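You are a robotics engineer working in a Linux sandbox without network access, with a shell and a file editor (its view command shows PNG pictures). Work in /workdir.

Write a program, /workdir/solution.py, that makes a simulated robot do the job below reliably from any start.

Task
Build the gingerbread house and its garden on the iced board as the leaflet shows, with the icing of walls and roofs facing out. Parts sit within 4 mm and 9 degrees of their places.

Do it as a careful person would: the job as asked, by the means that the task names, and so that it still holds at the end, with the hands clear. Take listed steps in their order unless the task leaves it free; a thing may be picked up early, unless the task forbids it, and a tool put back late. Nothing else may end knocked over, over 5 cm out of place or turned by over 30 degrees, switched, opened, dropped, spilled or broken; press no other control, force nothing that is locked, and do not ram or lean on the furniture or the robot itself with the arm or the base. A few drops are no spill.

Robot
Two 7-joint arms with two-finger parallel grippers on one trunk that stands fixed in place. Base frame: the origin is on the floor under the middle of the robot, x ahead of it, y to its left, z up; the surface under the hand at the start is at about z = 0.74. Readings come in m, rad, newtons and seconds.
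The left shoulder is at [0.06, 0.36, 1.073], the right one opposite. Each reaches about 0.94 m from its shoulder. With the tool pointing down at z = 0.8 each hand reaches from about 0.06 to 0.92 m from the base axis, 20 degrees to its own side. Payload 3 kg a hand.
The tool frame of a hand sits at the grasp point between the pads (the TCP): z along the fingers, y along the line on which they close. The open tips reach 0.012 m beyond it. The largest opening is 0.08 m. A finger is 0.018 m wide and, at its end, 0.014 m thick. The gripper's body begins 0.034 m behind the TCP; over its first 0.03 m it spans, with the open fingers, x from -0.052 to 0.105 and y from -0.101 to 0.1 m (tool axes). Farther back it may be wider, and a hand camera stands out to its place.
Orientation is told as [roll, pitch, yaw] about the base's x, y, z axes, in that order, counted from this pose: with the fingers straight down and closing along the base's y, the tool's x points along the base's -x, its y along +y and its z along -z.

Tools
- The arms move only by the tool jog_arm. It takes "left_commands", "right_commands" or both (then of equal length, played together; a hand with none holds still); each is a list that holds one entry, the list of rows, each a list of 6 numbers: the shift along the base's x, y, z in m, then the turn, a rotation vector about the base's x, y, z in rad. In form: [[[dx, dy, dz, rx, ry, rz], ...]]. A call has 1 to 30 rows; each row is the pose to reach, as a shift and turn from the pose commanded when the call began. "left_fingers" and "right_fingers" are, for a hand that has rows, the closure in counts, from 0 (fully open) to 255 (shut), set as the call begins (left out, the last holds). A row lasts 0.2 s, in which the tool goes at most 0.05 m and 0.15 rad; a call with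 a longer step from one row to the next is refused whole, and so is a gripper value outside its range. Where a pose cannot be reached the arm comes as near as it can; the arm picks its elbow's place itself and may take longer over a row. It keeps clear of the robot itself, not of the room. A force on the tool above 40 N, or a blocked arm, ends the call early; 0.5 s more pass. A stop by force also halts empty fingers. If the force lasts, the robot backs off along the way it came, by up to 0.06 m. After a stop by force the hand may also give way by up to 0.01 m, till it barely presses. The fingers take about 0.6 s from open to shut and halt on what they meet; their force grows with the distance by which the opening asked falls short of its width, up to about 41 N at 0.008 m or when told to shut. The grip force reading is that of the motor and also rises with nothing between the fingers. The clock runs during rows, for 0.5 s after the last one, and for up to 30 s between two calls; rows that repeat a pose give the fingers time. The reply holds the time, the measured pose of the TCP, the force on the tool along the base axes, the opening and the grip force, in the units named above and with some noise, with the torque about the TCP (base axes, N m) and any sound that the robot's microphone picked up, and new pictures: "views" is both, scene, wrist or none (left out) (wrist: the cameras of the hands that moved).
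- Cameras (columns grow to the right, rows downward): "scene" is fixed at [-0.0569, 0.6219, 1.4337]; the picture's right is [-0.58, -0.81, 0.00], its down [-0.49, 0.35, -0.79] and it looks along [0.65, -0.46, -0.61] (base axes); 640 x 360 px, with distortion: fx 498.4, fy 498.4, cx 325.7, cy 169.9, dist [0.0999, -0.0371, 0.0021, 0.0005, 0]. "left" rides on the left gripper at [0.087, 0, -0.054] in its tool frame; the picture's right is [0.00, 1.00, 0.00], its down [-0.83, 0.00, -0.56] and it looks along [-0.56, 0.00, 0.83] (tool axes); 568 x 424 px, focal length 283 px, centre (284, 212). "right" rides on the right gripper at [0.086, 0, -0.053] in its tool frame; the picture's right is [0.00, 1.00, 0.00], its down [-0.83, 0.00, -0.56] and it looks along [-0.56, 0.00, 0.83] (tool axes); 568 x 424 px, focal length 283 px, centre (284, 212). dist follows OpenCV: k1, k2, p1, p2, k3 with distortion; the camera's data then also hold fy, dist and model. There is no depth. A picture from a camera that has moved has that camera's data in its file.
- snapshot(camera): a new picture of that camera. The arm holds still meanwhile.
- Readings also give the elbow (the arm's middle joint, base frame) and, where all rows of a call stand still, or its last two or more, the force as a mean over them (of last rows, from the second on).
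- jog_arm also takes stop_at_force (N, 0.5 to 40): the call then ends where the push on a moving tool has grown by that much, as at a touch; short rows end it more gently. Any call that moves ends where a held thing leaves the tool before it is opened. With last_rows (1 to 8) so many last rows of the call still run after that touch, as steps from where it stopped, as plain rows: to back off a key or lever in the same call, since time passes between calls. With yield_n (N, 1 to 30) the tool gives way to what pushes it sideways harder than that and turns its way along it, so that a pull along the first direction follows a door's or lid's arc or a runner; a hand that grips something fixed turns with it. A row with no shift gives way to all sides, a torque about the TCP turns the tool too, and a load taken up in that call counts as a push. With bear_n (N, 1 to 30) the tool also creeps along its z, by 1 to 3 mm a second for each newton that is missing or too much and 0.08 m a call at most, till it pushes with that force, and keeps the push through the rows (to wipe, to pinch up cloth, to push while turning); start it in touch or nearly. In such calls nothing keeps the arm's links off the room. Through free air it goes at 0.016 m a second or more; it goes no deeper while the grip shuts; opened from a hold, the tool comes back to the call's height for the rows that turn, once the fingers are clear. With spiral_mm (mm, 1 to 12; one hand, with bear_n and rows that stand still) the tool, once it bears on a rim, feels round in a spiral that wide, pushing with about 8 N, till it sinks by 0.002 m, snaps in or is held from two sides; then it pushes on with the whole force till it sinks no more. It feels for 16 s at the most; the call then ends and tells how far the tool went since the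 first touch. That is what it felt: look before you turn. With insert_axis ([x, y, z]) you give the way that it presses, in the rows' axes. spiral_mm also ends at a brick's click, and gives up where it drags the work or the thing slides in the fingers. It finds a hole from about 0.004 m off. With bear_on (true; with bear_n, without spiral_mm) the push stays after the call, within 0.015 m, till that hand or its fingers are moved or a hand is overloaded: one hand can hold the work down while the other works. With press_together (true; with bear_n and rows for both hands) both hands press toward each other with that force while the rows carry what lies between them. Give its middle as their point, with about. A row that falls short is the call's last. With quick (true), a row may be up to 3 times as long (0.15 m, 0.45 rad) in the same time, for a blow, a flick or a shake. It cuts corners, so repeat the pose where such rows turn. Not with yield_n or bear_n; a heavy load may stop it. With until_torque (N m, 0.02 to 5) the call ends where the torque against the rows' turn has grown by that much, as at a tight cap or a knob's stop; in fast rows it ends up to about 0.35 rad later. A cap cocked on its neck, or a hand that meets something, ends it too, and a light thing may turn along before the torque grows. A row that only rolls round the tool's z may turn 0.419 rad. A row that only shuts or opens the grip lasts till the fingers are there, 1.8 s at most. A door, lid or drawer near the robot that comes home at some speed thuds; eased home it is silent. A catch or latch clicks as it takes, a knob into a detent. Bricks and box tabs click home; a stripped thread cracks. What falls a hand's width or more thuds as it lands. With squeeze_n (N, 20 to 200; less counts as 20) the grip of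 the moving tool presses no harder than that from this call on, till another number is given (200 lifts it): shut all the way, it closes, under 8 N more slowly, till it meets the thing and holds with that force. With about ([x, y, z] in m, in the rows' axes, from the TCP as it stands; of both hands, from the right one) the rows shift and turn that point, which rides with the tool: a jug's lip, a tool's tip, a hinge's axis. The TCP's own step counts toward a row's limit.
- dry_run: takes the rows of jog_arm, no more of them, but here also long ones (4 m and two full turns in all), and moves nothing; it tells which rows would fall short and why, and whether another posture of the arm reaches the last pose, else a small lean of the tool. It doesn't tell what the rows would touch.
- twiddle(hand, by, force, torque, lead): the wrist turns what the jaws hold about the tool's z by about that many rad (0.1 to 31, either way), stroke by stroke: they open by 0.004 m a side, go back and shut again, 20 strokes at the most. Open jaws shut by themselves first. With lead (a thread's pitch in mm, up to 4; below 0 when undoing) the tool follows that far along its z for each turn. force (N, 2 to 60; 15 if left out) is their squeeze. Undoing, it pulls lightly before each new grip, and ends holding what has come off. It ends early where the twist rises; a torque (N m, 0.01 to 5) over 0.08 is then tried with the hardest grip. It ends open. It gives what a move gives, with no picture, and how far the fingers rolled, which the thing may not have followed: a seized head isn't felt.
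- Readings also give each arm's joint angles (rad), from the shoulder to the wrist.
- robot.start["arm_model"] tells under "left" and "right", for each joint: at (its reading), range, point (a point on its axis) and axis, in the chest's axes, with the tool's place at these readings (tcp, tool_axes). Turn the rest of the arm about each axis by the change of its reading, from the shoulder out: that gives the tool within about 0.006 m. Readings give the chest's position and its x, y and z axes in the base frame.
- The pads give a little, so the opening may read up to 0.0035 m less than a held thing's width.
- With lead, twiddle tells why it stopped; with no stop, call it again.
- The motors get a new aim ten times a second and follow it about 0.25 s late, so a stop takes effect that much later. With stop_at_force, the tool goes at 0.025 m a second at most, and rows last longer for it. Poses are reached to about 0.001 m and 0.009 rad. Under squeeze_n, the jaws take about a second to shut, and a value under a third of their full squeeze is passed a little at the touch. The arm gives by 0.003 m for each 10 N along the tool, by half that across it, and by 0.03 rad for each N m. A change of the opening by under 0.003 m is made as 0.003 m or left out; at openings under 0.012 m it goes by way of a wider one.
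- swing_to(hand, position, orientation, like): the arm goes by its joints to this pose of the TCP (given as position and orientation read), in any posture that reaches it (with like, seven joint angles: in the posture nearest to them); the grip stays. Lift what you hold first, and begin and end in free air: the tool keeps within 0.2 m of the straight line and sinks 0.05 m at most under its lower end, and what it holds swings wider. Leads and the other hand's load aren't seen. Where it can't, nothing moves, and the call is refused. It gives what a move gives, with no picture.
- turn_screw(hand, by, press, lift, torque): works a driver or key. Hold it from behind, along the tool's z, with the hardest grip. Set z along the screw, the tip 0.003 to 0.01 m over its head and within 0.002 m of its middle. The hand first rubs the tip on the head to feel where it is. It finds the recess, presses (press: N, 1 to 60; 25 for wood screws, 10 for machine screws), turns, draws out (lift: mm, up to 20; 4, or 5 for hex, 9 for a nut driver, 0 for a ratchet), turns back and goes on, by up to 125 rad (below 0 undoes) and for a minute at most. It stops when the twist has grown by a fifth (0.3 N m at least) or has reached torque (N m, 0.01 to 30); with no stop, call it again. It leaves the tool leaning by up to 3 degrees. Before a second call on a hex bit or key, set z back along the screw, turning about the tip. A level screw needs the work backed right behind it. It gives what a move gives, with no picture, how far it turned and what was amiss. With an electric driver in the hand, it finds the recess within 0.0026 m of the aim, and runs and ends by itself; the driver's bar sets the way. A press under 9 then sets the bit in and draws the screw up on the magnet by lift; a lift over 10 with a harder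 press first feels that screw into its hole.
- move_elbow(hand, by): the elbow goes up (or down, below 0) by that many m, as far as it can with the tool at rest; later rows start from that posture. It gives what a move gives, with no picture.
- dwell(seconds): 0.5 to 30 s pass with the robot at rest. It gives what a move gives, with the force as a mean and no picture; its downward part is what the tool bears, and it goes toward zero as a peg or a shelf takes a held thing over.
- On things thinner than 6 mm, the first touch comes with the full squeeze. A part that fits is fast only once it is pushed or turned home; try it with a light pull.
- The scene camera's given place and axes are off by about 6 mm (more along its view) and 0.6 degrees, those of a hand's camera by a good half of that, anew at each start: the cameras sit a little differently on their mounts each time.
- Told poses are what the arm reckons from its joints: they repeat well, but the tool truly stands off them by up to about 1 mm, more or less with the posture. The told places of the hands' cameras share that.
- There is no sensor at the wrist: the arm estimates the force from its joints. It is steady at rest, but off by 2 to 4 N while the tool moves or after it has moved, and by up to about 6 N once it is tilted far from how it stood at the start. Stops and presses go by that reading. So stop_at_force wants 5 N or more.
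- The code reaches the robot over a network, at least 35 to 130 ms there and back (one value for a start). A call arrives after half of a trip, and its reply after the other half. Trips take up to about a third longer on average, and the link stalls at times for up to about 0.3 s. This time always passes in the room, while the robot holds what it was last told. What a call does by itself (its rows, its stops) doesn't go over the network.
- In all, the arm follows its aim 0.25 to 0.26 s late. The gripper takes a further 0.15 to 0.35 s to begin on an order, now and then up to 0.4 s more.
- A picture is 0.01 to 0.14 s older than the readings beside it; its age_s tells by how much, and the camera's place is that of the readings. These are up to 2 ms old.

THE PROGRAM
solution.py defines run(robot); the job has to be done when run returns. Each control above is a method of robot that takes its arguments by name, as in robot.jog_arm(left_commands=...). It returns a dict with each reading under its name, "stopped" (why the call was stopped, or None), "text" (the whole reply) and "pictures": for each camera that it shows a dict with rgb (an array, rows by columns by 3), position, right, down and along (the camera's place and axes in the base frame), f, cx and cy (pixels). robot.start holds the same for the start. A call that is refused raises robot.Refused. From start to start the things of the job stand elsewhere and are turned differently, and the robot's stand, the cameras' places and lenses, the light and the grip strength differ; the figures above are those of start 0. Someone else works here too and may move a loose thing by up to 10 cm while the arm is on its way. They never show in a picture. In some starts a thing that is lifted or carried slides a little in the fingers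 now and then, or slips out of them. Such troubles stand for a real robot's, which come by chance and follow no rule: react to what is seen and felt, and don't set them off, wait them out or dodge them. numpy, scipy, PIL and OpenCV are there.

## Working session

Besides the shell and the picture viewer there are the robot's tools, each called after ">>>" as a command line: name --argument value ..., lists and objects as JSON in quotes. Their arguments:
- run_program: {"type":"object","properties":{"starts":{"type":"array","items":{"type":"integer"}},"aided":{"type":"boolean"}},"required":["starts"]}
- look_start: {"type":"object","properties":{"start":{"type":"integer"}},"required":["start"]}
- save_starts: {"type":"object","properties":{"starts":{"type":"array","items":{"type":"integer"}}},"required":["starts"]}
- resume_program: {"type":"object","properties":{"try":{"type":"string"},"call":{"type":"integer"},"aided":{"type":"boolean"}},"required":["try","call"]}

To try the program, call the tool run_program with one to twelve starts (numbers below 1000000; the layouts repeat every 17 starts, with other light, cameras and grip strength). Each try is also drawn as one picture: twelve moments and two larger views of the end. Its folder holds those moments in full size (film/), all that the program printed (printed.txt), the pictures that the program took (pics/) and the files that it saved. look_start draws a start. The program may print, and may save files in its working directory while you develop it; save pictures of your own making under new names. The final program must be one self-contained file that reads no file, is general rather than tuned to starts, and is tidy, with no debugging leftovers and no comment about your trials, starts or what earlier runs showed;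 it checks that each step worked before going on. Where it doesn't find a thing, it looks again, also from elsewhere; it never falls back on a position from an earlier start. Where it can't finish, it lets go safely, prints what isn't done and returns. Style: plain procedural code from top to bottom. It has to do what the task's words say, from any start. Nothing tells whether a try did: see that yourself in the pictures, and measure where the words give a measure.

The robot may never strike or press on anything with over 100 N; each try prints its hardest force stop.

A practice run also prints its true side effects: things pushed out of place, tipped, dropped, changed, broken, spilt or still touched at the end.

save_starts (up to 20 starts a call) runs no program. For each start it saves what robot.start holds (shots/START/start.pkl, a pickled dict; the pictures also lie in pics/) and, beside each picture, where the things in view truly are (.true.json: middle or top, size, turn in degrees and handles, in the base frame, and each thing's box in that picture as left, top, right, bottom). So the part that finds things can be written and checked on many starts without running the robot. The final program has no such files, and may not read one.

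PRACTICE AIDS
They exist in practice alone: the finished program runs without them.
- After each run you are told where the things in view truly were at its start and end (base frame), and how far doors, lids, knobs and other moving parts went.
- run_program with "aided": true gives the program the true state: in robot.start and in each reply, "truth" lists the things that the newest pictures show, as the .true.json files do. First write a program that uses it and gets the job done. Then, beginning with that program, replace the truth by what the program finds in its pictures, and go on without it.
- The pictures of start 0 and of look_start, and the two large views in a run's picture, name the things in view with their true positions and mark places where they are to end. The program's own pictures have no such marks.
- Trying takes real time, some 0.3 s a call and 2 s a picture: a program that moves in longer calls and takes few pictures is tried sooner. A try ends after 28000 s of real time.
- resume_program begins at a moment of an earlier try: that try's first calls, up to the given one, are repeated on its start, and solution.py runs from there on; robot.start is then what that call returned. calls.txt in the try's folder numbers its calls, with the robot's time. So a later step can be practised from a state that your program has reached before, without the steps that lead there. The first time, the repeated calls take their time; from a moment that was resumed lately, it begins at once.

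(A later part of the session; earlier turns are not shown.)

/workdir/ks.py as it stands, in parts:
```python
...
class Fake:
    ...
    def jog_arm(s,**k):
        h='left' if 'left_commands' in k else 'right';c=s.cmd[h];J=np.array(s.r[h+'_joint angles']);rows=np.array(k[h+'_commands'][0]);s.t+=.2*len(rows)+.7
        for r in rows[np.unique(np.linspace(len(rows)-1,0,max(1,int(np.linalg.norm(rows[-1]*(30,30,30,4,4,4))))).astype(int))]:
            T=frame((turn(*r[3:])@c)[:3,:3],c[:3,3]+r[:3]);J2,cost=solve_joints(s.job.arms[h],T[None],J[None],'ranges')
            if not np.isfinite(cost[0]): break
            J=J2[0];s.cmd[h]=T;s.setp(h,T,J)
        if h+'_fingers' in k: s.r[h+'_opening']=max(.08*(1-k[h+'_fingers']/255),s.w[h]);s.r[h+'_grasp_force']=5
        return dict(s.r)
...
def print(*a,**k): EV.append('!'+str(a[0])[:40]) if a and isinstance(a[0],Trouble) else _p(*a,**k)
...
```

```bash
cd /workdir && sed -n '565,575p' runs/025_start133/calls.txt | cut -c1-260; echo; sed -n '284,294p' runs/025_start135/calls.txt | cut -c1-260; for r in 131 133 135; do grep -n "STOP" runs/025_start$r/log.txt | cut -c1-200; done; grep -n -i "force" runs/025_start13[135]/calls.txt | grep -v stop_at_force | head -5 | cut -c1-200; ls runs/025_start133 | grep -v pkl
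```

```text
565 810.2 s jog_arm
566 811.7 s jog_arm
567 813.9 s jog_arm
568 816.1 s jog_arm
569 817.0 s jog_arm
570 818.3 s jog_arm
571 819.5 s jog_arm
572 820.7 s jog_arm
573 822.4 s jog_arm
574 822.6 s dry_run
575 828.1 s jog_arm

284 528.7 s jog_arm
285 529.5 s jog_arm
286 531.9 s jog_arm
287 534.0 s jog_arm
288 535.0 s jog_arm
289 536.2 s jog_arm
290 537.5 s jog_arm
291 538.7 s jog_arm
292 540.4 s jog_arm
293 540.5 s dry_run
294 541.3 s jog_arm
20:[121 228s]   STOP right stopped in row 7 (right hand): the force on the tool changed by as muc F [0.4, -0.8, -0.3] at [0.6991, 0.0682, 0.8337]
23:[130 237s]   STOP right stopped in row 7 (right hand): the force on the tool changed by as muc F [-0.6, -0.2, 1.1] at [0.6998, 0.0684, 0.8336]
73:[320 578s]   STOP left stopped in row 1 (left hand): the force on the tool passed its limit a F [0.1, -0.2, 0.9] at [0.5883, 0.5964, 0.7611]
113:[446 779s]   STOP right stopped in row 7 (right hand): the force on the tool changed by as muc F [0.4, -0.3, 0.8] at [0.71, -0.0179, 0.7929]
116:[454 787s]   STOP right stopped in row 5 (right hand): the force on the tool changed by as muc F [0.2, 1.3, 0.2] at [0.7097, -0.017, 0.7931]
120:[464 796s]   STOP right stopped in row 7 (right hand): the force on the tool changed by as muc F [-0.9, -0.5, -1.4] at [0.7095, -0.0177, 0.7923]
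124:[476 808s]   STOP right stopped in row 7 (right hand): the force on the tool changed by as muc F [-1.0, -2.5, -0.2] at [0.7096, -0.0178, 0.7922]
127:[484 816s]   STOP right stopped in row 7 (right hand): the force on the tool changed by as muc F [-1.6, -0.2, 2.2] at [0.7096, -0.0168, 0.7919]
130:[493 826s]   STOP right stopped in row 6 (right hand): the force on the tool changed by as muc F [-1.4, 0.1, -0.4] at [0.7096, -0.017, 0.7925]
140:[522 875s]   STOP left stopped in row 9 (left hand): the held thing left the tool; the comman F [0.6, -0.5, -0.3] at [0.706, 0.3656, 0.8904]
50:[217 395s]   STOP left stopped in row 4 (left hand): the force on the tool changed by as much F [-0.7, -2.9, 0.1] at [0.5367, 0.1517, 0.8096]
53:[225 402s]   STOP left stopped in row 4 (left hand): the force on the tool changed by as much F [-1.1, -2.4, 0.8] at [0.5364, 0.1517, 0.8095]
58:[241 417s]   STOP left stopped in row 5 (left hand): the force on the tool changed by as much F [-2.1, -3.6, -1.2] at [0.538, 0.1509, 0.8095]
61:[249 424s]   STOP left stopped in row 5 (left hand): the force on the tool changed by as much F [-1.9, -2.2, 1.2] at [0.5375, 0.1519, 0.8095]
64:[257 431s]   STOP left stopped in row 5 (left hand): the force on the tool changed by as much F [-2.0, -4.0, 0.2] at [0.5366, 0.1513, 0.8096]
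67:[265 438s]   STOP left stopped in row 5 (left hand): the force on the tool changed by as much F [-1.0, -2.9, 1.1] at [0.5367, 0.1514, 0.8094]
70:[273 445s]   STOP left stopped in row 5 (left hand): the force on the tool changed by as much F [0.1, -3.1, 1.7] at [0.5378, 0.1526, 0.8094]
75:[289 460s]   STOP left stopped in row 5 (left hand): the force on the tool changed by as much F [-1.6, -3.3, -0.2] at [0.5368, 0.1508, 0.8094]
78:[297 468s]   STOP left stopped in row 5 (left hand): the force on the tool changed by as much F [-1.1, -2.5, 0.3] at [0.5383, 0.1514, 0.8094]
81:[305 474s]   STOP left stopped in row 4 (left hand): the force on the tool changed by as much F [-0.7, -3.1, -0.4] at [0.5354, 0.1517, 0.8106]
84:[313 482s]   STOP left stopped in row 4 (left hand): the force on the tool changed by as much F [-4.4, -3.0, 2.1] at [0.5362, 0.1527, 0.8105]
87:[321 489s]   STOP left stopped in row 4 (left hand): the force on the tool changed by as much F [-0.6, -3.2, 0.3] at [0.5381, 0.1507, 0.8094]
92:[337 504s]   STOP left stopped in row 5 (left hand): the force on the tool changed by as much F [-1.4, -2.6, 0.9] at [0.5387, 0.1526, 0.8093]
95:[345 511s]   STOP left stopped in row 4 (left hand): the force on the tool changed by as much F [-0.3, -3.7, 0.1] at [0.5356, 0.1505, 0.8095]
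108:[391 590s]   STOP left stopped in row 4 (left hand): the force on the tool changed by as much F [-1.2, -1.8, 1.8] at [0.5364, 0.1506, 0.8096]
111:[399 596s]   STOP left stopped in row 4 (left hand): the force on the tool changed by as much F [-1.3, -2.7, 1.3] at [0.5359, 0.1526, 0.8094]
116:[415 611s]   STOP left stopped in row 7 (left hand): the force on the tool changed by as much F [-0.2, -3.3, 0.3] at [0.5379, 0.1505, 0.8017]
119:[423 619s]   STOP left stopped in row 7 (left hand): the force on the tool changed by as much F [-2.3, -2.9, 0.1] at [0.5378, 0.1519, 0.8014]
122:[431 627s]   STOP left stopped in row 4 (left hand): the force on the tool changed by as much F [-1.2, -4.7, -0.3] at [0.5366, 0.1512, 0.8094]
125:[439 634s]   STOP left stopped in row 4 (left hand): the force on the tool changed by as much F [-1.9, -3.5, 0.4] at [0.5365, 0.1509, 0.8095]
128:[447 641s]   STOP left stopped in row 4 (left hand): the force on the tool changed by as much F [-0.8, -3.1, -0.1] at [0.5372, 0.1533, 0.8095]
132:[460 653s]   STOP left stopped in row 5 (left hand): the force on the tool changed by as much F [-2.0, -3.1, 1.0] at [0.537, 0.1512, 0.8092]
134:[463 656s]   STOP left stopped in row 4 (left hand): the force on the tool changed by as much F [-0.3, -3.1, 0.0] at [0.5378, 0.1502, 0.8093]
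137:[471 663s]   STOP left stopped in row 7 (left hand): the force on the tool changed by as much F [-2.6, -2.1, -0.5] at [0.5385, 0.1512, 0.8014]
140:[479 671s]   STOP left stopped in row 4 (left hand): the force on the tool changed by as much F [-1.6, -3.4, -0.7] at [0.5363, 0.1517, 0.8092]
143:[487 678s]   STOP left stopped in row 4 (left hand): the force on the tool changed by as much F [-1.4, -3.3, 0.8] at [0.536, 0.1525, 0.8094]
146:[495 685s]   STOP left stopped in row 7 (left hand): the force on the tool changed by as much F [-0.6, -1.5, 1.1] at [0.5385, 0.1504, 0.8014]
173:[614 901s]   STOP left stopped in row 1 (left hand): the force on the tool passed its limit a F [-1.5, -0.6, 0.7] at [0.4331, 0.5883, 0.7607]
240:[829 1289s]   STOP left stopped in row 5 (left hand): the force on the tool changed by as much F [-1.8, -1.4, 1.4] at [0.5102, 0.1797, 0.7841]
66:[331 606s]   STOP left stopped in row 1 (left hand): the force on the tool passed its limit a F [1.2, 0.4, 0.8] at [0.5066, 0.4652, 0.7619]
calls.txt
film
film.png
log.txt
pics
printed.txt
solution.py
```

```bash
cd /workdir && sed -n 205,240p src/d_arm.py; sed -n 256,275p src/d_arm.py; sed -n '/STEP door/,/STEP left roof/p' runs/025_start133/log.txt | cut -c1-190 | head -120
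```

```text
def blend(a, b, share):
    rotation = turn(*rotation_vector(b @ inverse(a)) * share) @ a
    return frame(rotation[:3, :3], a[:3, 3] + (b[:3, 3] - a[:3, 3]) * share)


def subdivide(start, poses, step, swing):
    """A path from the start through the poses, in steps no longer than step that turn no more than swing."""
    path = []
    for a, b in zip([start] + list(poses), poses):
        distance, angle = gap_between(a, b)
        count = int(max(distance / step, angle / swing)) + 1
        path += [blend(a, b, (k + 1) / count) for k in range(count)]


def jog(job, hand, poses, **options):
    """One call of jog_arm. Keeps track of where the hand was sent, and of what it holds."""
    options[hand + "_commands"] = [rows_to(job, hand, poses).tolist()]
    try:
        job.reading = job.robot.jog_arm(squeeze_n=SQUEEZE, **options)
    except job.robot.Refused as refusal:
        raise Blocked(f"a move of the {hand} hand was refused: {refusal}") from None
    now, stopped = tool_pose(job, hand), job.reading["stopped"]
    lag = np.r_[poses[-1][:3, 3] - now[:3, 3], rotation_vector(poses[-1] @ inverse(now))]
    bounds = np.repeat([0.6 * MM, 0.006], 3)
    lag = np.zeros(6) if stopped else np.clip(lag, -bounds, bounds)
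    job.aim[hand] = frame((turn(*lag[3:]) @ now)[:3, :3], now[:3, 3] + lag[:3])
    part = job.held[hand]
    if part:
        part["pose"] = shifted(now @ job.in_hand[hand], job.sag[hand])
        if "left the tool" in str(stopped) or job.reading[hand + "_opening"] < 2 * MM or grip_force(job, hand) < 0.7:
            job.held[hand] = None
            raise Dropped(f"the {part['kind']} slipped out of the {hand} hand")
    return stopped


def set_opening(job, hand, opening):
    """Opens the fingers that far, or shuts them on what lies between them, and waits till they are there."""
    counts = int(round(255 * (1 - np.clip(opening / FULL_OPENING, 0, 1))))
    jog(job, hand, job.aim[hand][None], **{hand + "_fingers": counts})
    for _ in range(4):
        before = job.reading[hand + "_opening"]
        if opening and abs(before - opening) < 1.5 * MM:
            break
        jog(job, hand, job.aim[hand][None])
        if abs(job.reading[hand + "_opening"] - before) < 0.4 * MM:
            break
    return job.reading[hand + "_opening"]


def robot_agrees(job, hand, path):
    """Asks the robot whether it can take the hand along the path."""
    picks = np.unique(np.linspace(len(path) - 1, 0, 30).round().astype(int))
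    try:
        reply = job.robot.dry_run(**{hand + "_commands": [rows_to(job, hand, path)[picks].tolist()]})
    except job.robot.Refused:
[182 329s] STEP door
[182 329s] PLAN door 2s l w6 p[-5  0 49] z[-0.01 -0.87 -0.5 ] c1.8 g5.2 s0.0 > l w6 p[-5  0 49] z[ 0.71  0.5  -0.5 ] c2.9 g3.0 s0.0 GOAL
[191 359s]   watch 5s ('[737.8 101.3 985.7][120.2 -77.1 -78.7]', np.float64(0.09))
[192 360s]   grip s0.88 c1.0 n121 stay/1 [-0.2  0.  -0. ][-0. -0.  0.]  TRUE[ 0.7 -0.2  1.8] yaw-90.0 tilt0
[196 367s]   opening 0.0057 w6.0 21.5 F [-1.0, -0.4, 1.9]
[209 388s]   held s0.74 n102 MOVED from 0.46/5 ch [2.6 1.3 1.9][ 1.4 -2.1  0.1] goal [ 1.8  0.8 91.9][ 1.3 -2.   0.3]  TRUE[-1.8  0.7  0.2] yaw35.0 tilt0
[213 392s]   held s0.23 n35 stay/1 ch [ 0. -0. -0.][-0. -0. -0.] goal [-0.1  0.4 28.2][ 0.2 -0.   0.2]  TRUE[-1.5 -0.2 -0.4] yaw35.0 tilt3
[216 395s]   held s0.37 n57 stay/1 ch [ 0.  -0.2 -0.1][-0. -0. -0.] goal [-0.1  0.5 10.9][ 0.2 -0.1  0.2]  TRUE[-1.5 -0.3 -0.1] yaw35.0 tilt3
[217 395s]   STOP left stopped in row 4 (left hand): the force on the tool changed by as much F [-0.7, -2.9, 0.1] at [0.5367, 0.1517, 0.8096]
[220 399s]   held s0.37 n62 stay/1 ch [-0.1 -0.1 -0. ][-0. -0.  0.] goal [-0.1  0.2  9.6][ 0.1 -0.   0.2]  TRUE[-1.5 -1.1 -0.8] yaw35.0 tilt3
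[224 402s]   held s0.38 n59 stay/1 ch [ 0.1 -0.  -0.1][-0. -0. -0.] goal [-0.2  0.  11.3][ 0.1 -0.  -0.3]  TRUE[-1.4  0.1 -0.5] yaw35.0 tilt3
[225 402s]   STOP left stopped in row 4 (left hand): the force on the tool changed by as much F [-1.1, -2.4, 0.8] at [0.5364, 0.1517, 0.8095]
[228 406s]   held s0.42 n61 stay/1 ch [0. 0. 0.][-0.  0. -0.] goal [-0.3  0.   9.3][ 0.1 -0.  -0.3]  TRUE[-1.3  0.1 -0.5] yaw35.0 tilt3
[233 410s]   held s0.71 n95 stay/5 ch [-0.  -0.2  0. ][-0.  0. -0.] goal [ 0.1 -0.8 89.4][-0.4 -0.1  0. ]  TRUE[-1.6  0.7  0.4] yaw35.0 tilt3
[237 414s]   held s0.28 n38 stay/1 ch [ 0.   0.2 -0. ][ 0. -0.  0.] goal [-0.1  0.8 28. ][ 0.  -0.1  0.2]  TRUE[-1.5 -0.8 -0.2] yaw35.0 tilt3
[240 417s]   held s0.32 n68 stay/1 ch [-0.1 -0.  -0. ][-0.  0.  0.] goal [ 1.1 -0.7 10.8][-0.  -0.   0.2]  TRUE[-1.7 -0.3  0. ] yaw35.0 tilt3
[241 417s]   STOP left stopped in row 5 (left hand): the force on the tool changed by as much F [-2.1, -3.6, -1.2] at [0.538, 0.1509, 0.8095]
[244 421s]   held s0.42 n61 stay/1 ch [ 0.1 -0.1 -0.1][-0. -0. -0.] goal [ 1.2 -0.8  9.3][-0.  -0.1  0.2]  TRUE[-1.8 -0.2 -0.5] yaw35.0 tilt3
[248 424s]   held s0.46 n56 stay/1 ch [ 0.   0.1 -0. ][-0. -0. -0.] goal [ 0.6  0.4 10.7][-0.  -0.1 -0.3]  TRUE[-1.2 -0.3  0.1] yaw35.0 tilt3
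[249 424s]   STOP left stopped in row 5 (left hand): the force on the tool changed by as much F [-1.9, -2.2, 1.2] at [0.5375, 0.1519, 0.8095]
[252 428s]   held s0.39 n54 stay/1 ch [ 0. -0. -0.][-0. -0.  0.] goal [0.8 0.4 9.6][-0.  -0.1 -0.3]  TRUE[-1.4 -0.3 -0.8] yaw35.0 tilt3
[256 431s]   held s0.38 n60 stay/1 ch [-0. -0. -0.][-0.  0. -0.] goal [-0.4 -0.4 10.3][-0.1 -0.1  0.3]  TRUE[-1.2 -0.6 -0.5] yaw35.0 tilt3
[257 431s]   STOP left stopped in row 5 (left hand): the force on the tool changed by as much F [-2.0, -4.0, 0.2] at [0.5366, 0.1513, 0.8096]
[260 435s]   held s0.34 n59 stay/1 ch [-0.1  0.   0.1][0. 0. 0.] goal [-0.2 -0.4  9.2][-0.  -0.   0.3]  TRUE[-1.4 -0.6 -0.4] yaw35.0 tilt3
[264 438s]   held s0.44 n58 stay/1 ch [-0.  -0.1 -0.1][-0. -0. -0.] goal [-0.3 -0.1 11. ][-0.  -0.1 -0.3]  TRUE[-1.3 -0.9 -0.2] yaw35.0 tilt3
[265 438s]   STOP left stopped in row 5 (left hand): the force on the tool changed by as much F [-1.0, -2.9, 1.1] at [0.5367, 0.1514, 0.8094]
[268 442s]   held s0.35 n61 stay/1 ch [-0.1  0.1  0. ][0. 0. 0.] goal [-0.3 -0.1  9.3][-0.  -0.1 -0.2]  TRUE[-1.3 -0.9 -0.5] yaw35.0 tilt3
[272 445s]   held s0.32 n48 stay/1 ch [0.1 0.1 0. ][ 0. -0. -0.] goal [ 0.2  2.1 10.8][-0.4  0.2  0.2]  TRUE[-0.9 -0.2  0. ] yaw35.0 tilt3
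[273 445s]   STOP left stopped in row 5 (left hand): the force on the tool changed by as much F [0.1, -3.1, 1.7] at [0.5378, 0.1526, 0.8094]
[276 449s]   held s0.47 n52 stay/1 ch [ 0.  0. -0.][-0. -0.  0.] goal [0.7 0.8 9.3][-0.4  0.2  0.3]  TRUE[-1.3 -0.8 -0.5] yaw35.0 tilt3
[281 454s]   held s0.69 n95 stay/5 ch [ 0.1 -0.3  0. ][-0.  0. -0.] goal [-0.5 -0.1 89. ][ 0.2 -0.  -0.1]  TRUE[-1.1  0.2  0.8] yaw35.0 tilt3
[285 457s]   held s0.28 n35 stay/1 ch [-0.  0. -0.][-0.  0. -0.] goal [ 0.1  0.8 28. ][ 0.1 -0.  -0.2]  TRUE[-1.6 -0.7 -0.3] yaw35.0 tilt3
[288 460s]   held s0.38 n61 stay/1 ch [-0.1 -0.1 -0. ][-0.  0. -0.] goal [ 0.2 -0.7 10.8][ 0.  -0.  -0.2]  TRUE[-1.8 -0.2 -0. ] yaw35.0 tilt3
[289 460s]   STOP left stopped in row 5 (left hand): the force on the tool changed by as much F [-1.6, -3.3, -0.2] at [0.5368, 0.1508, 0.8094]
[292 464s]   held s0.43 n65 stay/1 ch [0.  0.1 0. ][-0. -0. -0.] goal [-0.  -0.8  9.1][ 0.  -0.  -0.2]  TRUE[-1.6 -0.1 -0.4] yaw35.0 tilt3
[296 468s]   held s0.33 n59 stay/1 ch [-0.1  0.  -0. ][-0.  0.  0.] goal [ 1.5 -0.1 11. ][ 0.  -0.  -0.2]  TRUE[-1.1 -0.9 -0.2] yaw35.0 tilt3
[297 468s]   STOP left stopped in row 5 (left hand): the force on the tool changed by as much F [-1.1, -2.5, 0.3] at [0.5383, 0.1514, 0.8094]
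[300 471s]   held s0.42 n59 stay/1 ch [-0. -0. -0.][-0. -0. -0.] goal [ 1.5 -0.   9.1][ 0.  -0.  -0.2]  TRUE[-1.1 -0.9 -0.3] yaw35.0 tilt3
[304 474s]   held s0.34 n56 stay/1 ch [-0. -0. -0.][-0. -0. -0.] goal [-0.6 -0.3 11.5][-0.   0.   0.4]  TRUE[-2.  -0.7 -0.7] yaw35.0 tilt3
[305 474s]   STOP left stopped in row 4 (left hand): the force on the tool changed by as much F [-0.7, -3.1, -0.4] at [0.5354, 0.1517, 0.8106]
[308 478s]   held s0.31 n54 stay/1 ch [ 0.1 -0.  -0. ][-0. -0. -0.] goal [-1.6  0.3 10.1][-0.   0.   0.4]  TRUE[-1.1 -0.2 -0.3] yaw35.0 tilt3
[312 482s]   held s0.31 n43 stay/1 ch [ 0. -0. -0.][-0. -0. -0.] goal [-0.7  1.4 11.4][-0.   0.  -0.1]  TRUE[-1.9 -0.4 -0.6] yaw35.0 tilt3
[313 482s]   STOP left stopped in row 4 (left hand): the force on the tool changed by as much F [-4.4, -3.0, 2.1] at [0.5362, 0.1527, 0.8105]
[316 485s]   held s0.48 n49 stay/1 ch [ 0.1  0.  -0. ][-0. -0.  0.] goal [-0.8  1.1 10.2][-0.   0.  -0.1]  TRUE[-1.8 -0.1 -0.4] yaw35.0 tilt3
[320 489s]   held s0.31 n56 stay/1 ch [0.  0.1 0. ][0. 0. 0.] goal [ 1. -1. 11.][-0.   0.  -0.1]  TRUE[-1.6 -0.9 -0.2] yaw35.0 tilt3
[321 489s]   STOP left stopped in row 4 (left hand): the force on the tool changed by as much F [-0.6, -3.2, 0.3] at [0.5381, 0.1507, 0.8094]
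[324 492s]   held s0.46 n60 stay/1 ch [-0.1 -0.2 -0.1][-0. -0. -0.] goal [ 1.3 -1.1  9. ][-0.1  0.  -0.1]  TRUE[-1.9 -0.9 -0.2] yaw35.0 tilt3
[329 497s]   held s0.71 n96 stay/5 ch [-0.1 -0.1  0. ][-0.  0. -0.] goal [-0.  -0.4 89. ][-0.1 -0.1  0.2]  TRUE[-1.5  0.4  0.8] yaw35.0 tilt3
[333 500s]   held s0.16 n27 stay/1 ch [ 0.1  0.1 -0. ][ 0. -0.  0.] goal [ 0.3  0.7 28.2][-0.3 -0.1  0.4]  TRUE[-1.9 -0.8 -0.4] yaw35.0 tilt3
[336 504s]   held s0.42 n47 stay/1 ch [ 0.  -0.2 -0. ][-0. -0. -0.] goal [ 0.9  1.1 11.2][-0.3 -0.   0.4]  TRUE[-1.5 -1.1 -0.4] yaw35.0 tilt3
[337 504s]   STOP left stopped in row 5 (left hand): the force on the tool changed by as much F [-1.4, -2.6, 0.9] at [0.5387, 0.1526, 0.8093]
[340 508s]   held s0.48 n43 stay/1 ch [-0.1  0.1  0.1][0. 0. 0.] goal [1.8 0.8 8.9][-0.3  0.   0.4]  TRUE[-1.4 -0.9 -0.1] yaw35.0 tilt4
[344 511s]   held s0.38 n58 stay/1 ch [ 0.   0.1 -0. ][-0. -0. -0.] goal [-1.2 -1.  11.2][ 0.1 -0.4 -0.1]  TRUE[-1.3 -0.9 -0.3] yaw35.0 tilt3
[345 511s]   STOP left stopped in row 4 (left hand): the force on the tool changed by as much F [-0.3, -3.7, 0.1] at [0.5356, 0.1505, 0.8095]
[348 515s]   held s0.41 n61 stay/1 ch [-0.1  0.   0.1][0. 0. 0.] goal [-0.9 -1.1  9.4][ 0.1 -0.3 -0.1]  TRUE[-1.6 -0.9 -0.6] yaw35.0 tilt3
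[349 516s] TROUBLE the door does not go in s0.41 n61
[351 527s]   watch 7s ('[ 650.8  -33.4 1038.7][ -12.7 -143.6  -52. ]', np.float64(0.05))
[355 530s]   held s0.75 n96 MOVED from 0.36/2 ch [-1.4 -1.1  2.3][-1.9  2.7  0.1] goal [-4.8 -1.3 64.3][-1.7  3.3 -0.2]  TRUE[-0.9  0.8 -1.1] yaw35.0 tilt4
[359 534s]   held s0.52 n66 stay/1 ch [-0.2 -0.1 -0. ][-0.  0. -0.] goal [-3.7  0.7 33.6][0.  0.7 0.1]  TRUE[-1.1 -0.7 -2.8] yaw35.0 tilt1
[375 566s]   NEAR [0.54 0.15 0.75] 1s missing [] 0
[375 566s] STEP door
[375 566s] PLAN door 0s l w6 p[-7  1 45] z[ 0.87  0.   -0.49] c0.0 > l w6 p[-7  1 45] z[ 0.72  0.5  -0.49] c1.9 g3.9 s0.0 GOAL
[379 579s]   watch 7s ('[ 721.6  -25.5 1016.3][ 103.8 -114.   -88.8]', np.float64(0.09))
[383 583s]   held s0.77 n103 stay/2 ch [-0.   0.  -0.1][-0. -0.  0.] goal [-0.6 -0.1 88.7][ 0.1  0.1 -0. ]  TRUE[-1.1  1.1 -0.9] yaw35.0 tilt0
[387 586s]   held s0.29 n26 stay/1 ch [ 0.1 -0.  -0. ][ 0. -0. -0.] goal [-0.3  0.9 28.3][0.1 0.3 0.2]  TRUE[-1.4  0.2 -2.5] yaw35.0 tilt1
[390 590s]   held s0.46 n36 stay/1 ch [ 0.1  0.1 -0. ][ 0. -0. -0.] goal [-0.4 -0.6 11.8][-0.   0.3  0.1]  TRUE[-1.3 -0.4 -1.9] yaw35.0 tilt1
[391 590s]   STOP left stopped in row 4 (left hand): the force on the tool changed by as much F [-1.2, -1.8, 1.8] at [0.5364, 0.1506, 0.8096]
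[394 593s]   held s0.33 n34 stay/1 ch [ 0.1  0.1 -0. ][ 0. -0.  0.] goal [-0.1 -0.5 11.8][0.1 0.2 0.2]  TRUE[-0.6 -0.4 -2. ] yaw35.0 tilt1
[398 596s]   held s0.45 n42 stay/1 ch [-0.1 -0.   0. ][ 0.  0. -0.] goal [ 0.3  1.1 11.5][-0.2 -0.2 -0.4]  TRUE[-1.8 -0.1 -1.7] yaw35.0 tilt1
[399 596s]   STOP left stopped in row 4 (left hand): the force on the tool changed by as much F [-1.3, -2.7, 1.3] at [0.5359, 0.1526, 0.8094]
[402 600s]   held s0.31 n27 stay/1 ch [-0.  -0.1 -0. ][-0.  0. -0.] goal [-0.3  1.  11.7][-0.2 -0.3 -0.4]  TRUE[-1.2 -0.  -1.9] yaw35.0 tilt1
[407 604s]   held s0.80 n101 MOVED from 0.58/2 ch [-0.3 -0.1 -0.3][ 0.2 -0.3  0. ] goal [-0.9 -0.2 88.5][ 0.5 -0.1  0. ]  TRUE[-0.7  1.4 -0.7] yaw35.0 tilt1
[411 608s]   held s0.39 n23 stay/1 ch [-0.  0.  0.][ 0.  0. -0.] goal [-0.6 -0.1 27.8][-0.1  0.3  0.3]  TRUE[-1.   0.1 -2. ] yaw35.0 tilt1
[414 611s]   held s0.31 n30 stay/1 ch [ 0. -0. -0.][ 0. -0. -0.] goal [ 1.1 -0.4 11. ][0.  0.2 0.3]  TRUE[-0.7  0.5 -2.2] yaw35.0 tilt1
[415 611s]   STOP left stopped in row 7 (left hand): the force on the tool changed by as much F [-0.2, -3.3, 0.3] at [0.5379, 0.1505, 0.8017]
[418 616s]   held s0.46 n21 stay/1 ch [-0.1 -0.1  0. ][-0.  0. -0.] goal [ 0.7 -1.1  3.7][-0.1  0.3  0.3]  TRUE[-0.4  0.1 -1.9] yaw35.0 tilt1
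[422 619s]   held s0.18 n23 stay/1 ch [-0.  0. -0.][-0.  0.  0.] goal [ 0.4  0.5 11. ][-0.   0.2 -0.2]  TRUE[-0.1  0.5 -2.3] yaw35.0 tilt0
[423 619s]   STOP left stopped in row 7 (left hand): the force on the tool changed by as much F [-2.3, -2.9, 0.1] at [0.5378, 0.1519, 0.8014]
[426 624s]   held s0.29 n23 stay/1 ch [-0.  -0.1 -0. ][-0.  0. -0.] goal [0.8 0.4 3.4][-0.   0.2 -0.2]  TRUE[-0.4 -0.3 -1.6] yaw35.0 tilt0
[430 627s]   held s0.21 n28 stay/1 ch [-0.  0.  0.][0. 0. 0.] goal [-0.4 -0.3 11.3][-0.   0.2 -0.2]  TRUE[-0.2  0.4 -1.5] yaw35.0 tilt0
[431 627s]   STOP left stopped in row 4 (left hand): the force on the tool changed by as much F [-1.2, -4.7, -0.3] at [0.5366, 0.1512, 0.8094]
[434 631s]   held s0.22 n27 stay/1 ch [-0.  0. -0.][-0.  0.  0.] goal [-0.3 -0.3 11.2][-0.   0.2 -0.2]  TRUE[-0.4  0.4 -1.4] yaw35.0 tilt1
[438 634s]   held s0.22 n27 stay/1 ch [-0. -0. -0.][-0.  0.  0.] goal [-0.4 -0.5 11.5][ 0.4 -0.2  0.3]  TRUE[-0.1 -0.3 -1.7] yaw35.0 tilt1
[439 634s]   STOP left stopped in row 4 (left hand): the force on the tool changed by as much F [-1.9, -3.5, 0.4] at [0.5365, 0.1509, 0.8095]
[442 638s]   held s0.28 n27 stay/1 ch [-0. -0. -0.][-0.  0. -0.] goal [-0.4 -0.6 11.5][ 0.3 -0.1  0.3]  TRUE[-0.2  0.7 -1.7] yaw35.0 tilt1
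[446 641s]   held s0.24 n29 stay/1 ch [-0. -0. -0.][-0.  0. -0.] goal [ 0.4  1.6 11.4][-0.2 -0.3 -0.1]  TRUE[-0.9  0.4 -1.6] yaw35.0 tilt0
[447 641s]   STOP left stopped in row 4 (left hand): the force on the tool changed by as much F [-0.8, -3.1, -0.1] at [0.5372, 0.1533, 0.8095]
[450 645s]   held s0.23 n26 stay/1 ch [-0. -0. -0.][-0.  0. -0.] goal [ 0.5  1.4 11.4][-0.2 -0.3 -0.1]  TRUE[-1.   0.6 -1.6] yaw35.0 tilt0
[455 649s]   held s0.80 n93 stay/2 ch [-0.1 -0.  -0. ][-0.  0.  0.] goal [-0.7  0.1 88.5][ 0.  -0.1  0.1]  TRUE[ 0.1  1.  -0.7] yaw35.0 tilt1
[459 653s]   held s0.32 n26 stay/1 ch [-0.  0. -0.][0. 0. 0.] goal [-0.5  0.9 28.1][-0.1  0.1 -0.1]  TRUE[-0.2  0.1 -2.3] yaw35.0 tilt1
[460 653s]   STOP left stopped in row 5 (left hand): the force on the tool changed by as much F [-2.0, -3.1, 1.0] at [0.537, 0.1512, 0.8092]
[462 656s]   held s0.44 n29 stay/1 ch [-0.1  0.1 -0. ][-0. -0.  0.] goal [-0.6 -0.3 11.2][-0.1  0.1 -0. ]  TRUE[-0.   0.3 -1.4] yaw35.0 tilt1
[463 656s]   STOP left stopped in row 4 (left hand): the force on the tool changed by as much F [-0.3, -3.1, 0.0] at [0.5378, 0.1502, 0.8093]
[466 660s]   held s0.43 n23 stay/1 ch [-0.  0. -0.][-0.  0.  0.] goal [ 0.2 -1.4 11.1][-0.1  0.1 -0.1]  TRUE[ 0.2  0.4 -1.3] yaw35.0 tilt1
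[470 663s]   held s0.33 n25 stay/1 ch [-0.   0.1 -0. ][-0. -0.  0.] goal [ 1.1  0.  10.9][-0.1  0.1 -0.1]  TRUE[ 0.3 -0.  -1.1] yaw35.0 tilt1
[471 663s]   STOP left stopped in row 7 (left hand): the force on the tool changed by as much F [-2.6, -2.1, -0.5] at [0.5385, 0.1512, 0.8014]
[474 668s]   held s0.46 n34 stay/1 ch [ 0.   0.1 -0. ][ 0. -0.  0.] goal [ 1.1 -0.1  3.4][0.  0.1 0.2]  TRUE[-0.7  0.1 -1.6] yaw35.0 tilt1
[478 671s]   held s0.12 n19 stay/1 ch [ 0. -0. -0.][ 0.  0. -0.] goal [-1.3  0.2 11. ][-0.   0.   0.1]  TRUE[-0.3 -0.2 -1.3] yaw35.0 tilt1
[479 671s]   STOP left stopped in row 4 (left hand): the force on the tool changed by as much F [-1.6, -3.4, -0.7] at [0.5363, 0.1517, 0.8092]
[482 675s]   held s0.25 n27 stay/1 ch [ 0. -0. -0.][ 0.  0. -0.] goal [-1.1  0.1 11. ][-0.   0.  -0.1]  TRUE[-0.5 -0.  -1.2] yaw35.0 tilt1
[486 678s]   held s0.36 n28 stay/1 ch [-0.  0. -0.][-0. -0.  0.] goal [-1.4  1.5 11.4][0.  0.1 0.1]  TRUE[-0.3 -0.5 -1.6] yaw35.0 tilt1
[487 678s]   STOP left stopped in row 4 (left hand): the force on the tool changed by as much F [-1.4, -3.3, 0.8] at [0.536, 0.1525, 0.8094]
[490 682s]   held s0.48 n41 stay/1 ch [ 0.1 -0.1 -0. ][ 0. -0.  0.] goal [-1.4  1.3 11.4][0.  0.1 0.1]  TRUE[-0.2 -0.3 -1.6] yaw35.0 tilt1
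[494 685s]   held s0.30 n25 stay/1 ch [-0.  0. -0.][0. 0. 0.] goal [ 1.4 -1.3 10.6][-0.   0.   0.1]  TRUE[-0.   0.3 -1.9] yaw35.0 tilt1
[495 685s]   STOP left stopped in row 7 (left hand): the force on the tool changed by as much F [-0.6, -1.5, 1.1] at [0.5385, 0.1504, 0.8014]
[498 690s]   held s0.58 n28 stay/1 ch [ 0.1  0.1 -0. ][ 0. -0.  0.] goal [ 1.1 -1.   3.1][0.  0.1 0.1]  TRUE[ 0.3  0.1 -1.3] yaw35.0 tilt1
[522 728s]   PLACED door s0.79 n344 MOVED from 0.64/2 [ 0.1 -0.5  0. ][-0.   0.   1.3] TRUE[ 0.3 -0.5  1.8] yaw35.0 tilt0
[522 728s] STEP left roof
```

```bash
cd /workdir && grep -n "def hand_boxes" -B8 -A 22 src/d_arm.py; sed -n 60,70p runs/025_start135/log.txt | cut -c1-220; for r in runs/02[35]_start*; do echo $r; grep -A1 -B4 "passed its limit" $r/log.txt | grep -E "PLAN|limit|opening" | cut -c1-170; done; cat > solution.py <<'EOF'
import numpy as np
def run(robot):
    r=robot.start;print(r['left_position'],r['left_opening'],r['left_ft_force'])
    r=robot.jog_arm(left_commands=[[[0,0,0.0015,0,0,0]]*2],squeeze_n=20);print(r['left_position'],r['left_ft_force'],r['stopped'])
    r=robot.jog_arm(left_commands=[[[0,0,0,0,0,0]]],left_fingers=int(round(255*(1-.0175/.08))),squeeze_n=20);print(r['left_position'],r['left_opening'],r['left_grasp_force'],r['left_ft_force'],r['stopped'])
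    r=robot.jog_arm(left_commands=[[[0,0,0,0,0,0]]],squeeze_n=20);print(r['left_position'],r['left_opening'],r['left_grasp_force'],r['left_ft_force'],r['stopped'])
EOF
```

```text
21-SIDESTEPS = np.array([(0, 0.25, 0.05), (0, 0.15, 0), (0.08, 0.1, 0.05), (-0.1, 0.1, 0.1), (0, 0, 0.1), (0, 0.06, 0)])
22-BOX_CORNERS = np.indices((2, 2, 2)).reshape(3, -1).T
23-
24-
25-class Dropped(Trouble):
26-    """The held part has left the fingers."""
27-
28-
29:def hand_boxes(opening):
30-    finger = FINGER + (0, min(opening, FULL_OPENING) / 2, 0)
31-    return np.concatenate([finger, np.sort(finger * (1, -1, 1), axis=1), PALM])
32-
33-
34-def box_corners(boxes):
35-    return boxes[:, BOX_CORNERS, [0, 1, 2]].reshape(-1, 3)
36-
37-
38-def box_points(boxes, spacing):
39-    grids = [np.stack(np.meshgrid(*[np.linspace(a, b, int((b - a) / spacing) + 2) for a, b in box.T]), -1)
40-             for box in boxes]
41-    return np.vstack([grid[np.isclose(grid[..., None, :], box).any((-1, -2))] for grid, box in zip(grids, boxes)])
42-
43-
44-def tool_pose(job, hand):
45-    rotation = Rotation.from_euler("xyz", job.reading[hand + "_orientation"]).as_matrix()
46-    return frame(rotation @ FINGERS_DOWN, job.reading[hand + "_position"] + job.bias[hand])
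47-
48-
49-def grip_force(job, hand):
50-    return job.reading[hand + "_grasp_force"]
51-
[322 587s]     search roof s0.92 [ 463.9 -186.5  743.4][ -12.6  120.7 -121.8]
[322 587s]   NEAR [ 0.49 -0.14  0.76] 5s missing [] 0
[322 587s] STEP left roof
[322 587s] PLAN roof 0s l w21 p[  0 -18  33] z[-0.46  0.19 -0.87] c0.9 g7.2 s0.0 > l w21 p[  0 -18  33] z[-0.   -0.26 -0.97] c1.0 g8.0 s0.0 GOAL
[327 601s]   watch 1s ('[ 573.5  -20.4 1011. ][-126.6  -73.2  -56.3]', False)
[328 602s]   grip s0.98 c1.0 n250 stay/1 [-0.9 -0.2  0.1][-0.1  0.  -0.1]  TRUE[-1.   0.3  0.3] yaw158.0 tilt0
[331 606s]   STOP left stopped in row 1 (left hand): the force on the tool passed its limit a F [1.2, 0.4, 0.8] at [0.5066, 0.4652, 0.7619]
[332 609s]   opening 0.0207 w21.0 6.5 F [1.2, 0.6, 0.0]
[337 617s]   held s0.83 n432 stay/2 ch [-0.6  0.   0.1][-0.1  0.1 -0.2] goal [-0.6  0.3 28.3][-0.2  0.4 -0.2]  TRUE[0.9 5.4 4.9] yaw90.0 tilt45
[341 621s]   held s0.75 n381 stay/2 ch [-0.1 -0.5 -0.2][ 0.2 -0.  -0. ] goal [ 0.2 -0.4 10.6][ 0.4 -0.1 -0.2]  TRUE[0.9 5.8 4.4] yaw90.0 tilt45
[345 625s]   held s0.74 n291 stay/5 ch [ 0.   0.2 -0.1][ 0.1 -0.  -0. ] goal [ 0.2 -0.5  1.7][ 0.4 -0.1 -0.2]  TRUE[0.9 5.9 4.3] yaw90.0 tilt45
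runs/023_start120
runs/023_start123
[220 426s] PLAN roof 1s l w21 p[  0 -16  31] z[ 0. -0. -1.] c0.5 g8.0 s0.0 > l w21 p[  0 -16  31] z[ 0.   -0.71 -0.71] c0.9 g8.0 s0.0 GOAL
[230 447s]   STOP left stopped in row 1 (left hand): the force on the tool passed its limit a F [-0.1, 0.4, -0.1] at [0.5459, -0.1424, 0.7592]
[230 447s]   opening 0.02 w21.0 10.3 F [-0.1, 0.4, -0.1]
runs/023_start125
runs/023_start127
[382 878s] PLAN roof 1s l w21 p[ -3 -17  33] z[-0.24  0.1  -0.97] c0.9 g7.7 s0.0 > l w21 p[ -3 -17  33] z[-0.23 -0.59 -0.77] c1.1 g8.0 s0.0 GOAL
[392 924s]   STOP left stopped in row 1 (left hand): the force on the tool passed its limit a F [1.1, -0.6, 0.2] at [0.5022, 0.3144, 0.7613]
[392 925s]   opening 0.02 w21.0 10.4 F [1.1, -0.6, 0.2]
runs/023_start129
runs/023_start130
runs/025_start127
runs/025_start131
[312 560s] PLAN roof 0s l w21 p[  0 -17  35] z[ 0.09 -0.24 -0.97] c0.9 g7.7 s0.0 > l w21 p[  0 -17  35] z[-0.    0.5  -0.87] c1.0 g8.0 s0.0 GOAL
[320 578s]   STOP left stopped in row 1 (left hand): the force on the tool passed its limit a F [0.1, -0.2, 0.9] at [0.5883, 0.5964, 0.7611]
[321 580s]   opening 0.0206 w21.0 6.4 F [-0.4, 0.1, 0.4]
runs/025_start132
runs/025_start133
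[602 869s] PLAN roof 0s l w21 p[  3 -17  29] z[-0.24 -0.09 -0.97] c0.9 g7.7 s0.0 > l w21 p[  3 -17  29] z[ 0.23  0.59 -0.77] c1.1 g8.0 s0.0 GOAL
[614 901s]   STOP left stopped in row 1 (left hand): the force on the tool passed its limit a F [-1.5, -0.6, 0.7] at [0.4331, 0.5883, 0.7607]
[615 904s]   opening 0.0202 w21.0 10.1 F [-1.7, -0.6, 1.1]
runs/025_start135
[322 587s] PLAN roof 0s l w21 p[  0 -18  33] z[-0.46  0.19 -0.87] c0.9 g7.2 s0.0 > l w21 p[  0 -18  33] z[-0.   -0.26 -0.97] c1.0 g8.0 s0.0 GOAL
[331 606s]   STOP left stopped in row 1 (left hand): the force on the tool passed its limit a F [1.2, 0.4, 0.8] at [0.5066, 0.4652, 0.7619]
[332 609s]   opening 0.0207 w21.0 6.5 F [1.2, 0.6, 0.0]
runs/025_start136
```

>>> resume_program --try "runs/025_start135" --call 330

```text
start 135: the program ran to its end; ended at 609 s after 3 calls; force stops 0; side effects: gb roof l is still touched; picture: runs/026_start135/film.png
truly, at the start (base frame, m): gingerbread side wall middle [0.68, 0.345, 0.781], turned -90.0 degrees; gingerbread side wall middle [0.68, -0.145, 0.781], turned -90.0 degrees; gingerbread door gable middle [0.755, 0.345, 0.796], turned -90.0 degrees; gingerbread window gable middle [0.755, -0.145, 0.796], turned -90.0 degrees; gingerbread roof middle [0.507, 0.464, 0.75], turned 158.0 degrees; gingerbread roof middle [0.488, -0.137, 0.75], turned 101.0 degrees; gingerbread ridge middle [0.61, 0.345, 0.763], turned -90.0 degrees; gingerbread chimney middle [0.83, 0.33, 0.76], turned -74.0 degrees; gingerbread door middle [0.54, -0.31, 0.769], turned -90.0 degrees; tall fir foot middle [0.68, 0.485, 0.788], turned -90.0 degrees; tall fir tip middle [0.755, 0.485, 0.79], turned -90.0 degrees; short fir foot middle [0.68, -0.285,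 0.776], turned -90.0 degrees; short fir tip middle [0.755, -0.285, 0.777], turned -90.0 degrees; gingerbread fence middle [0.61, -0.12, 0.764], turned -90.0 degrees; gingerbread fence middle [0.61, -0.23, 0.764], turned -90.0 degrees; gumdrop middle [0.434, 0.256, 0.752], turned 23.0 degrees
truly, at the end (base frame, m): gingerbread side wall middle [0.661, 0.133, 0.791], turned -180.0 degrees; gingerbread side wall middle [0.661, 0.067, 0.791], turned 0.0 degrees; gingerbread door gable middle [0.618, 0.1, 0.814], turned -90.0 degrees; gingerbread window gable middle [0.703, 0.1, 0.814], turned 90.0 degrees; gingerbread roof middle [0.507, 0.465, 0.75], turned 158.0 degrees; gingerbread roof middle [0.469, -0.216, 0.75], turned 102.0 degrees; gingerbread ridge middle [0.61, 0.345, 0.763], turned -90.0 degrees; gingerbread chimney middle [0.83, 0.33, 0.76], turned -74.0 degrees; gingerbread door middle [0.592, 0.105, 0.779], turned 35.0 degrees; tall fir foot middle [0.68, 0.485, 0.788], turned -90.0 degrees; tall fir tip middle [0.755, 0.485, 0.79], turned -90.0 degrees; gingerbread fence middle [0.61, -0.12, 0.764], turned -90.0 degrees; gingerbread fence middle [0.61, -0.23, 0.764], turned -90.0 degrees; gumdrop middle [0.434, 0.256, 0.752], turned 23.0 degrees; gumdrop middle [0.486, 0.307, 0.752], turned -100.0 degrees; gumdrop middle [0.448, 0.085, 0.752], turned 79.0 degrees
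[0.5065, 0.4652, 0.7621] 0.0334 [2.0, 0.5, 1.8]
[0.5063, 0.4652, 0.7622] [1.2, 0.3, 0.6] None
[0.5063, 0.4652, 0.7622] 0.0206 6.9 [1.6, 0.4, -0.3] None
[0.5063, 0.4652, 0.7622] 0.0205 5.9 [1.6, 0.4, -0.2] None
```

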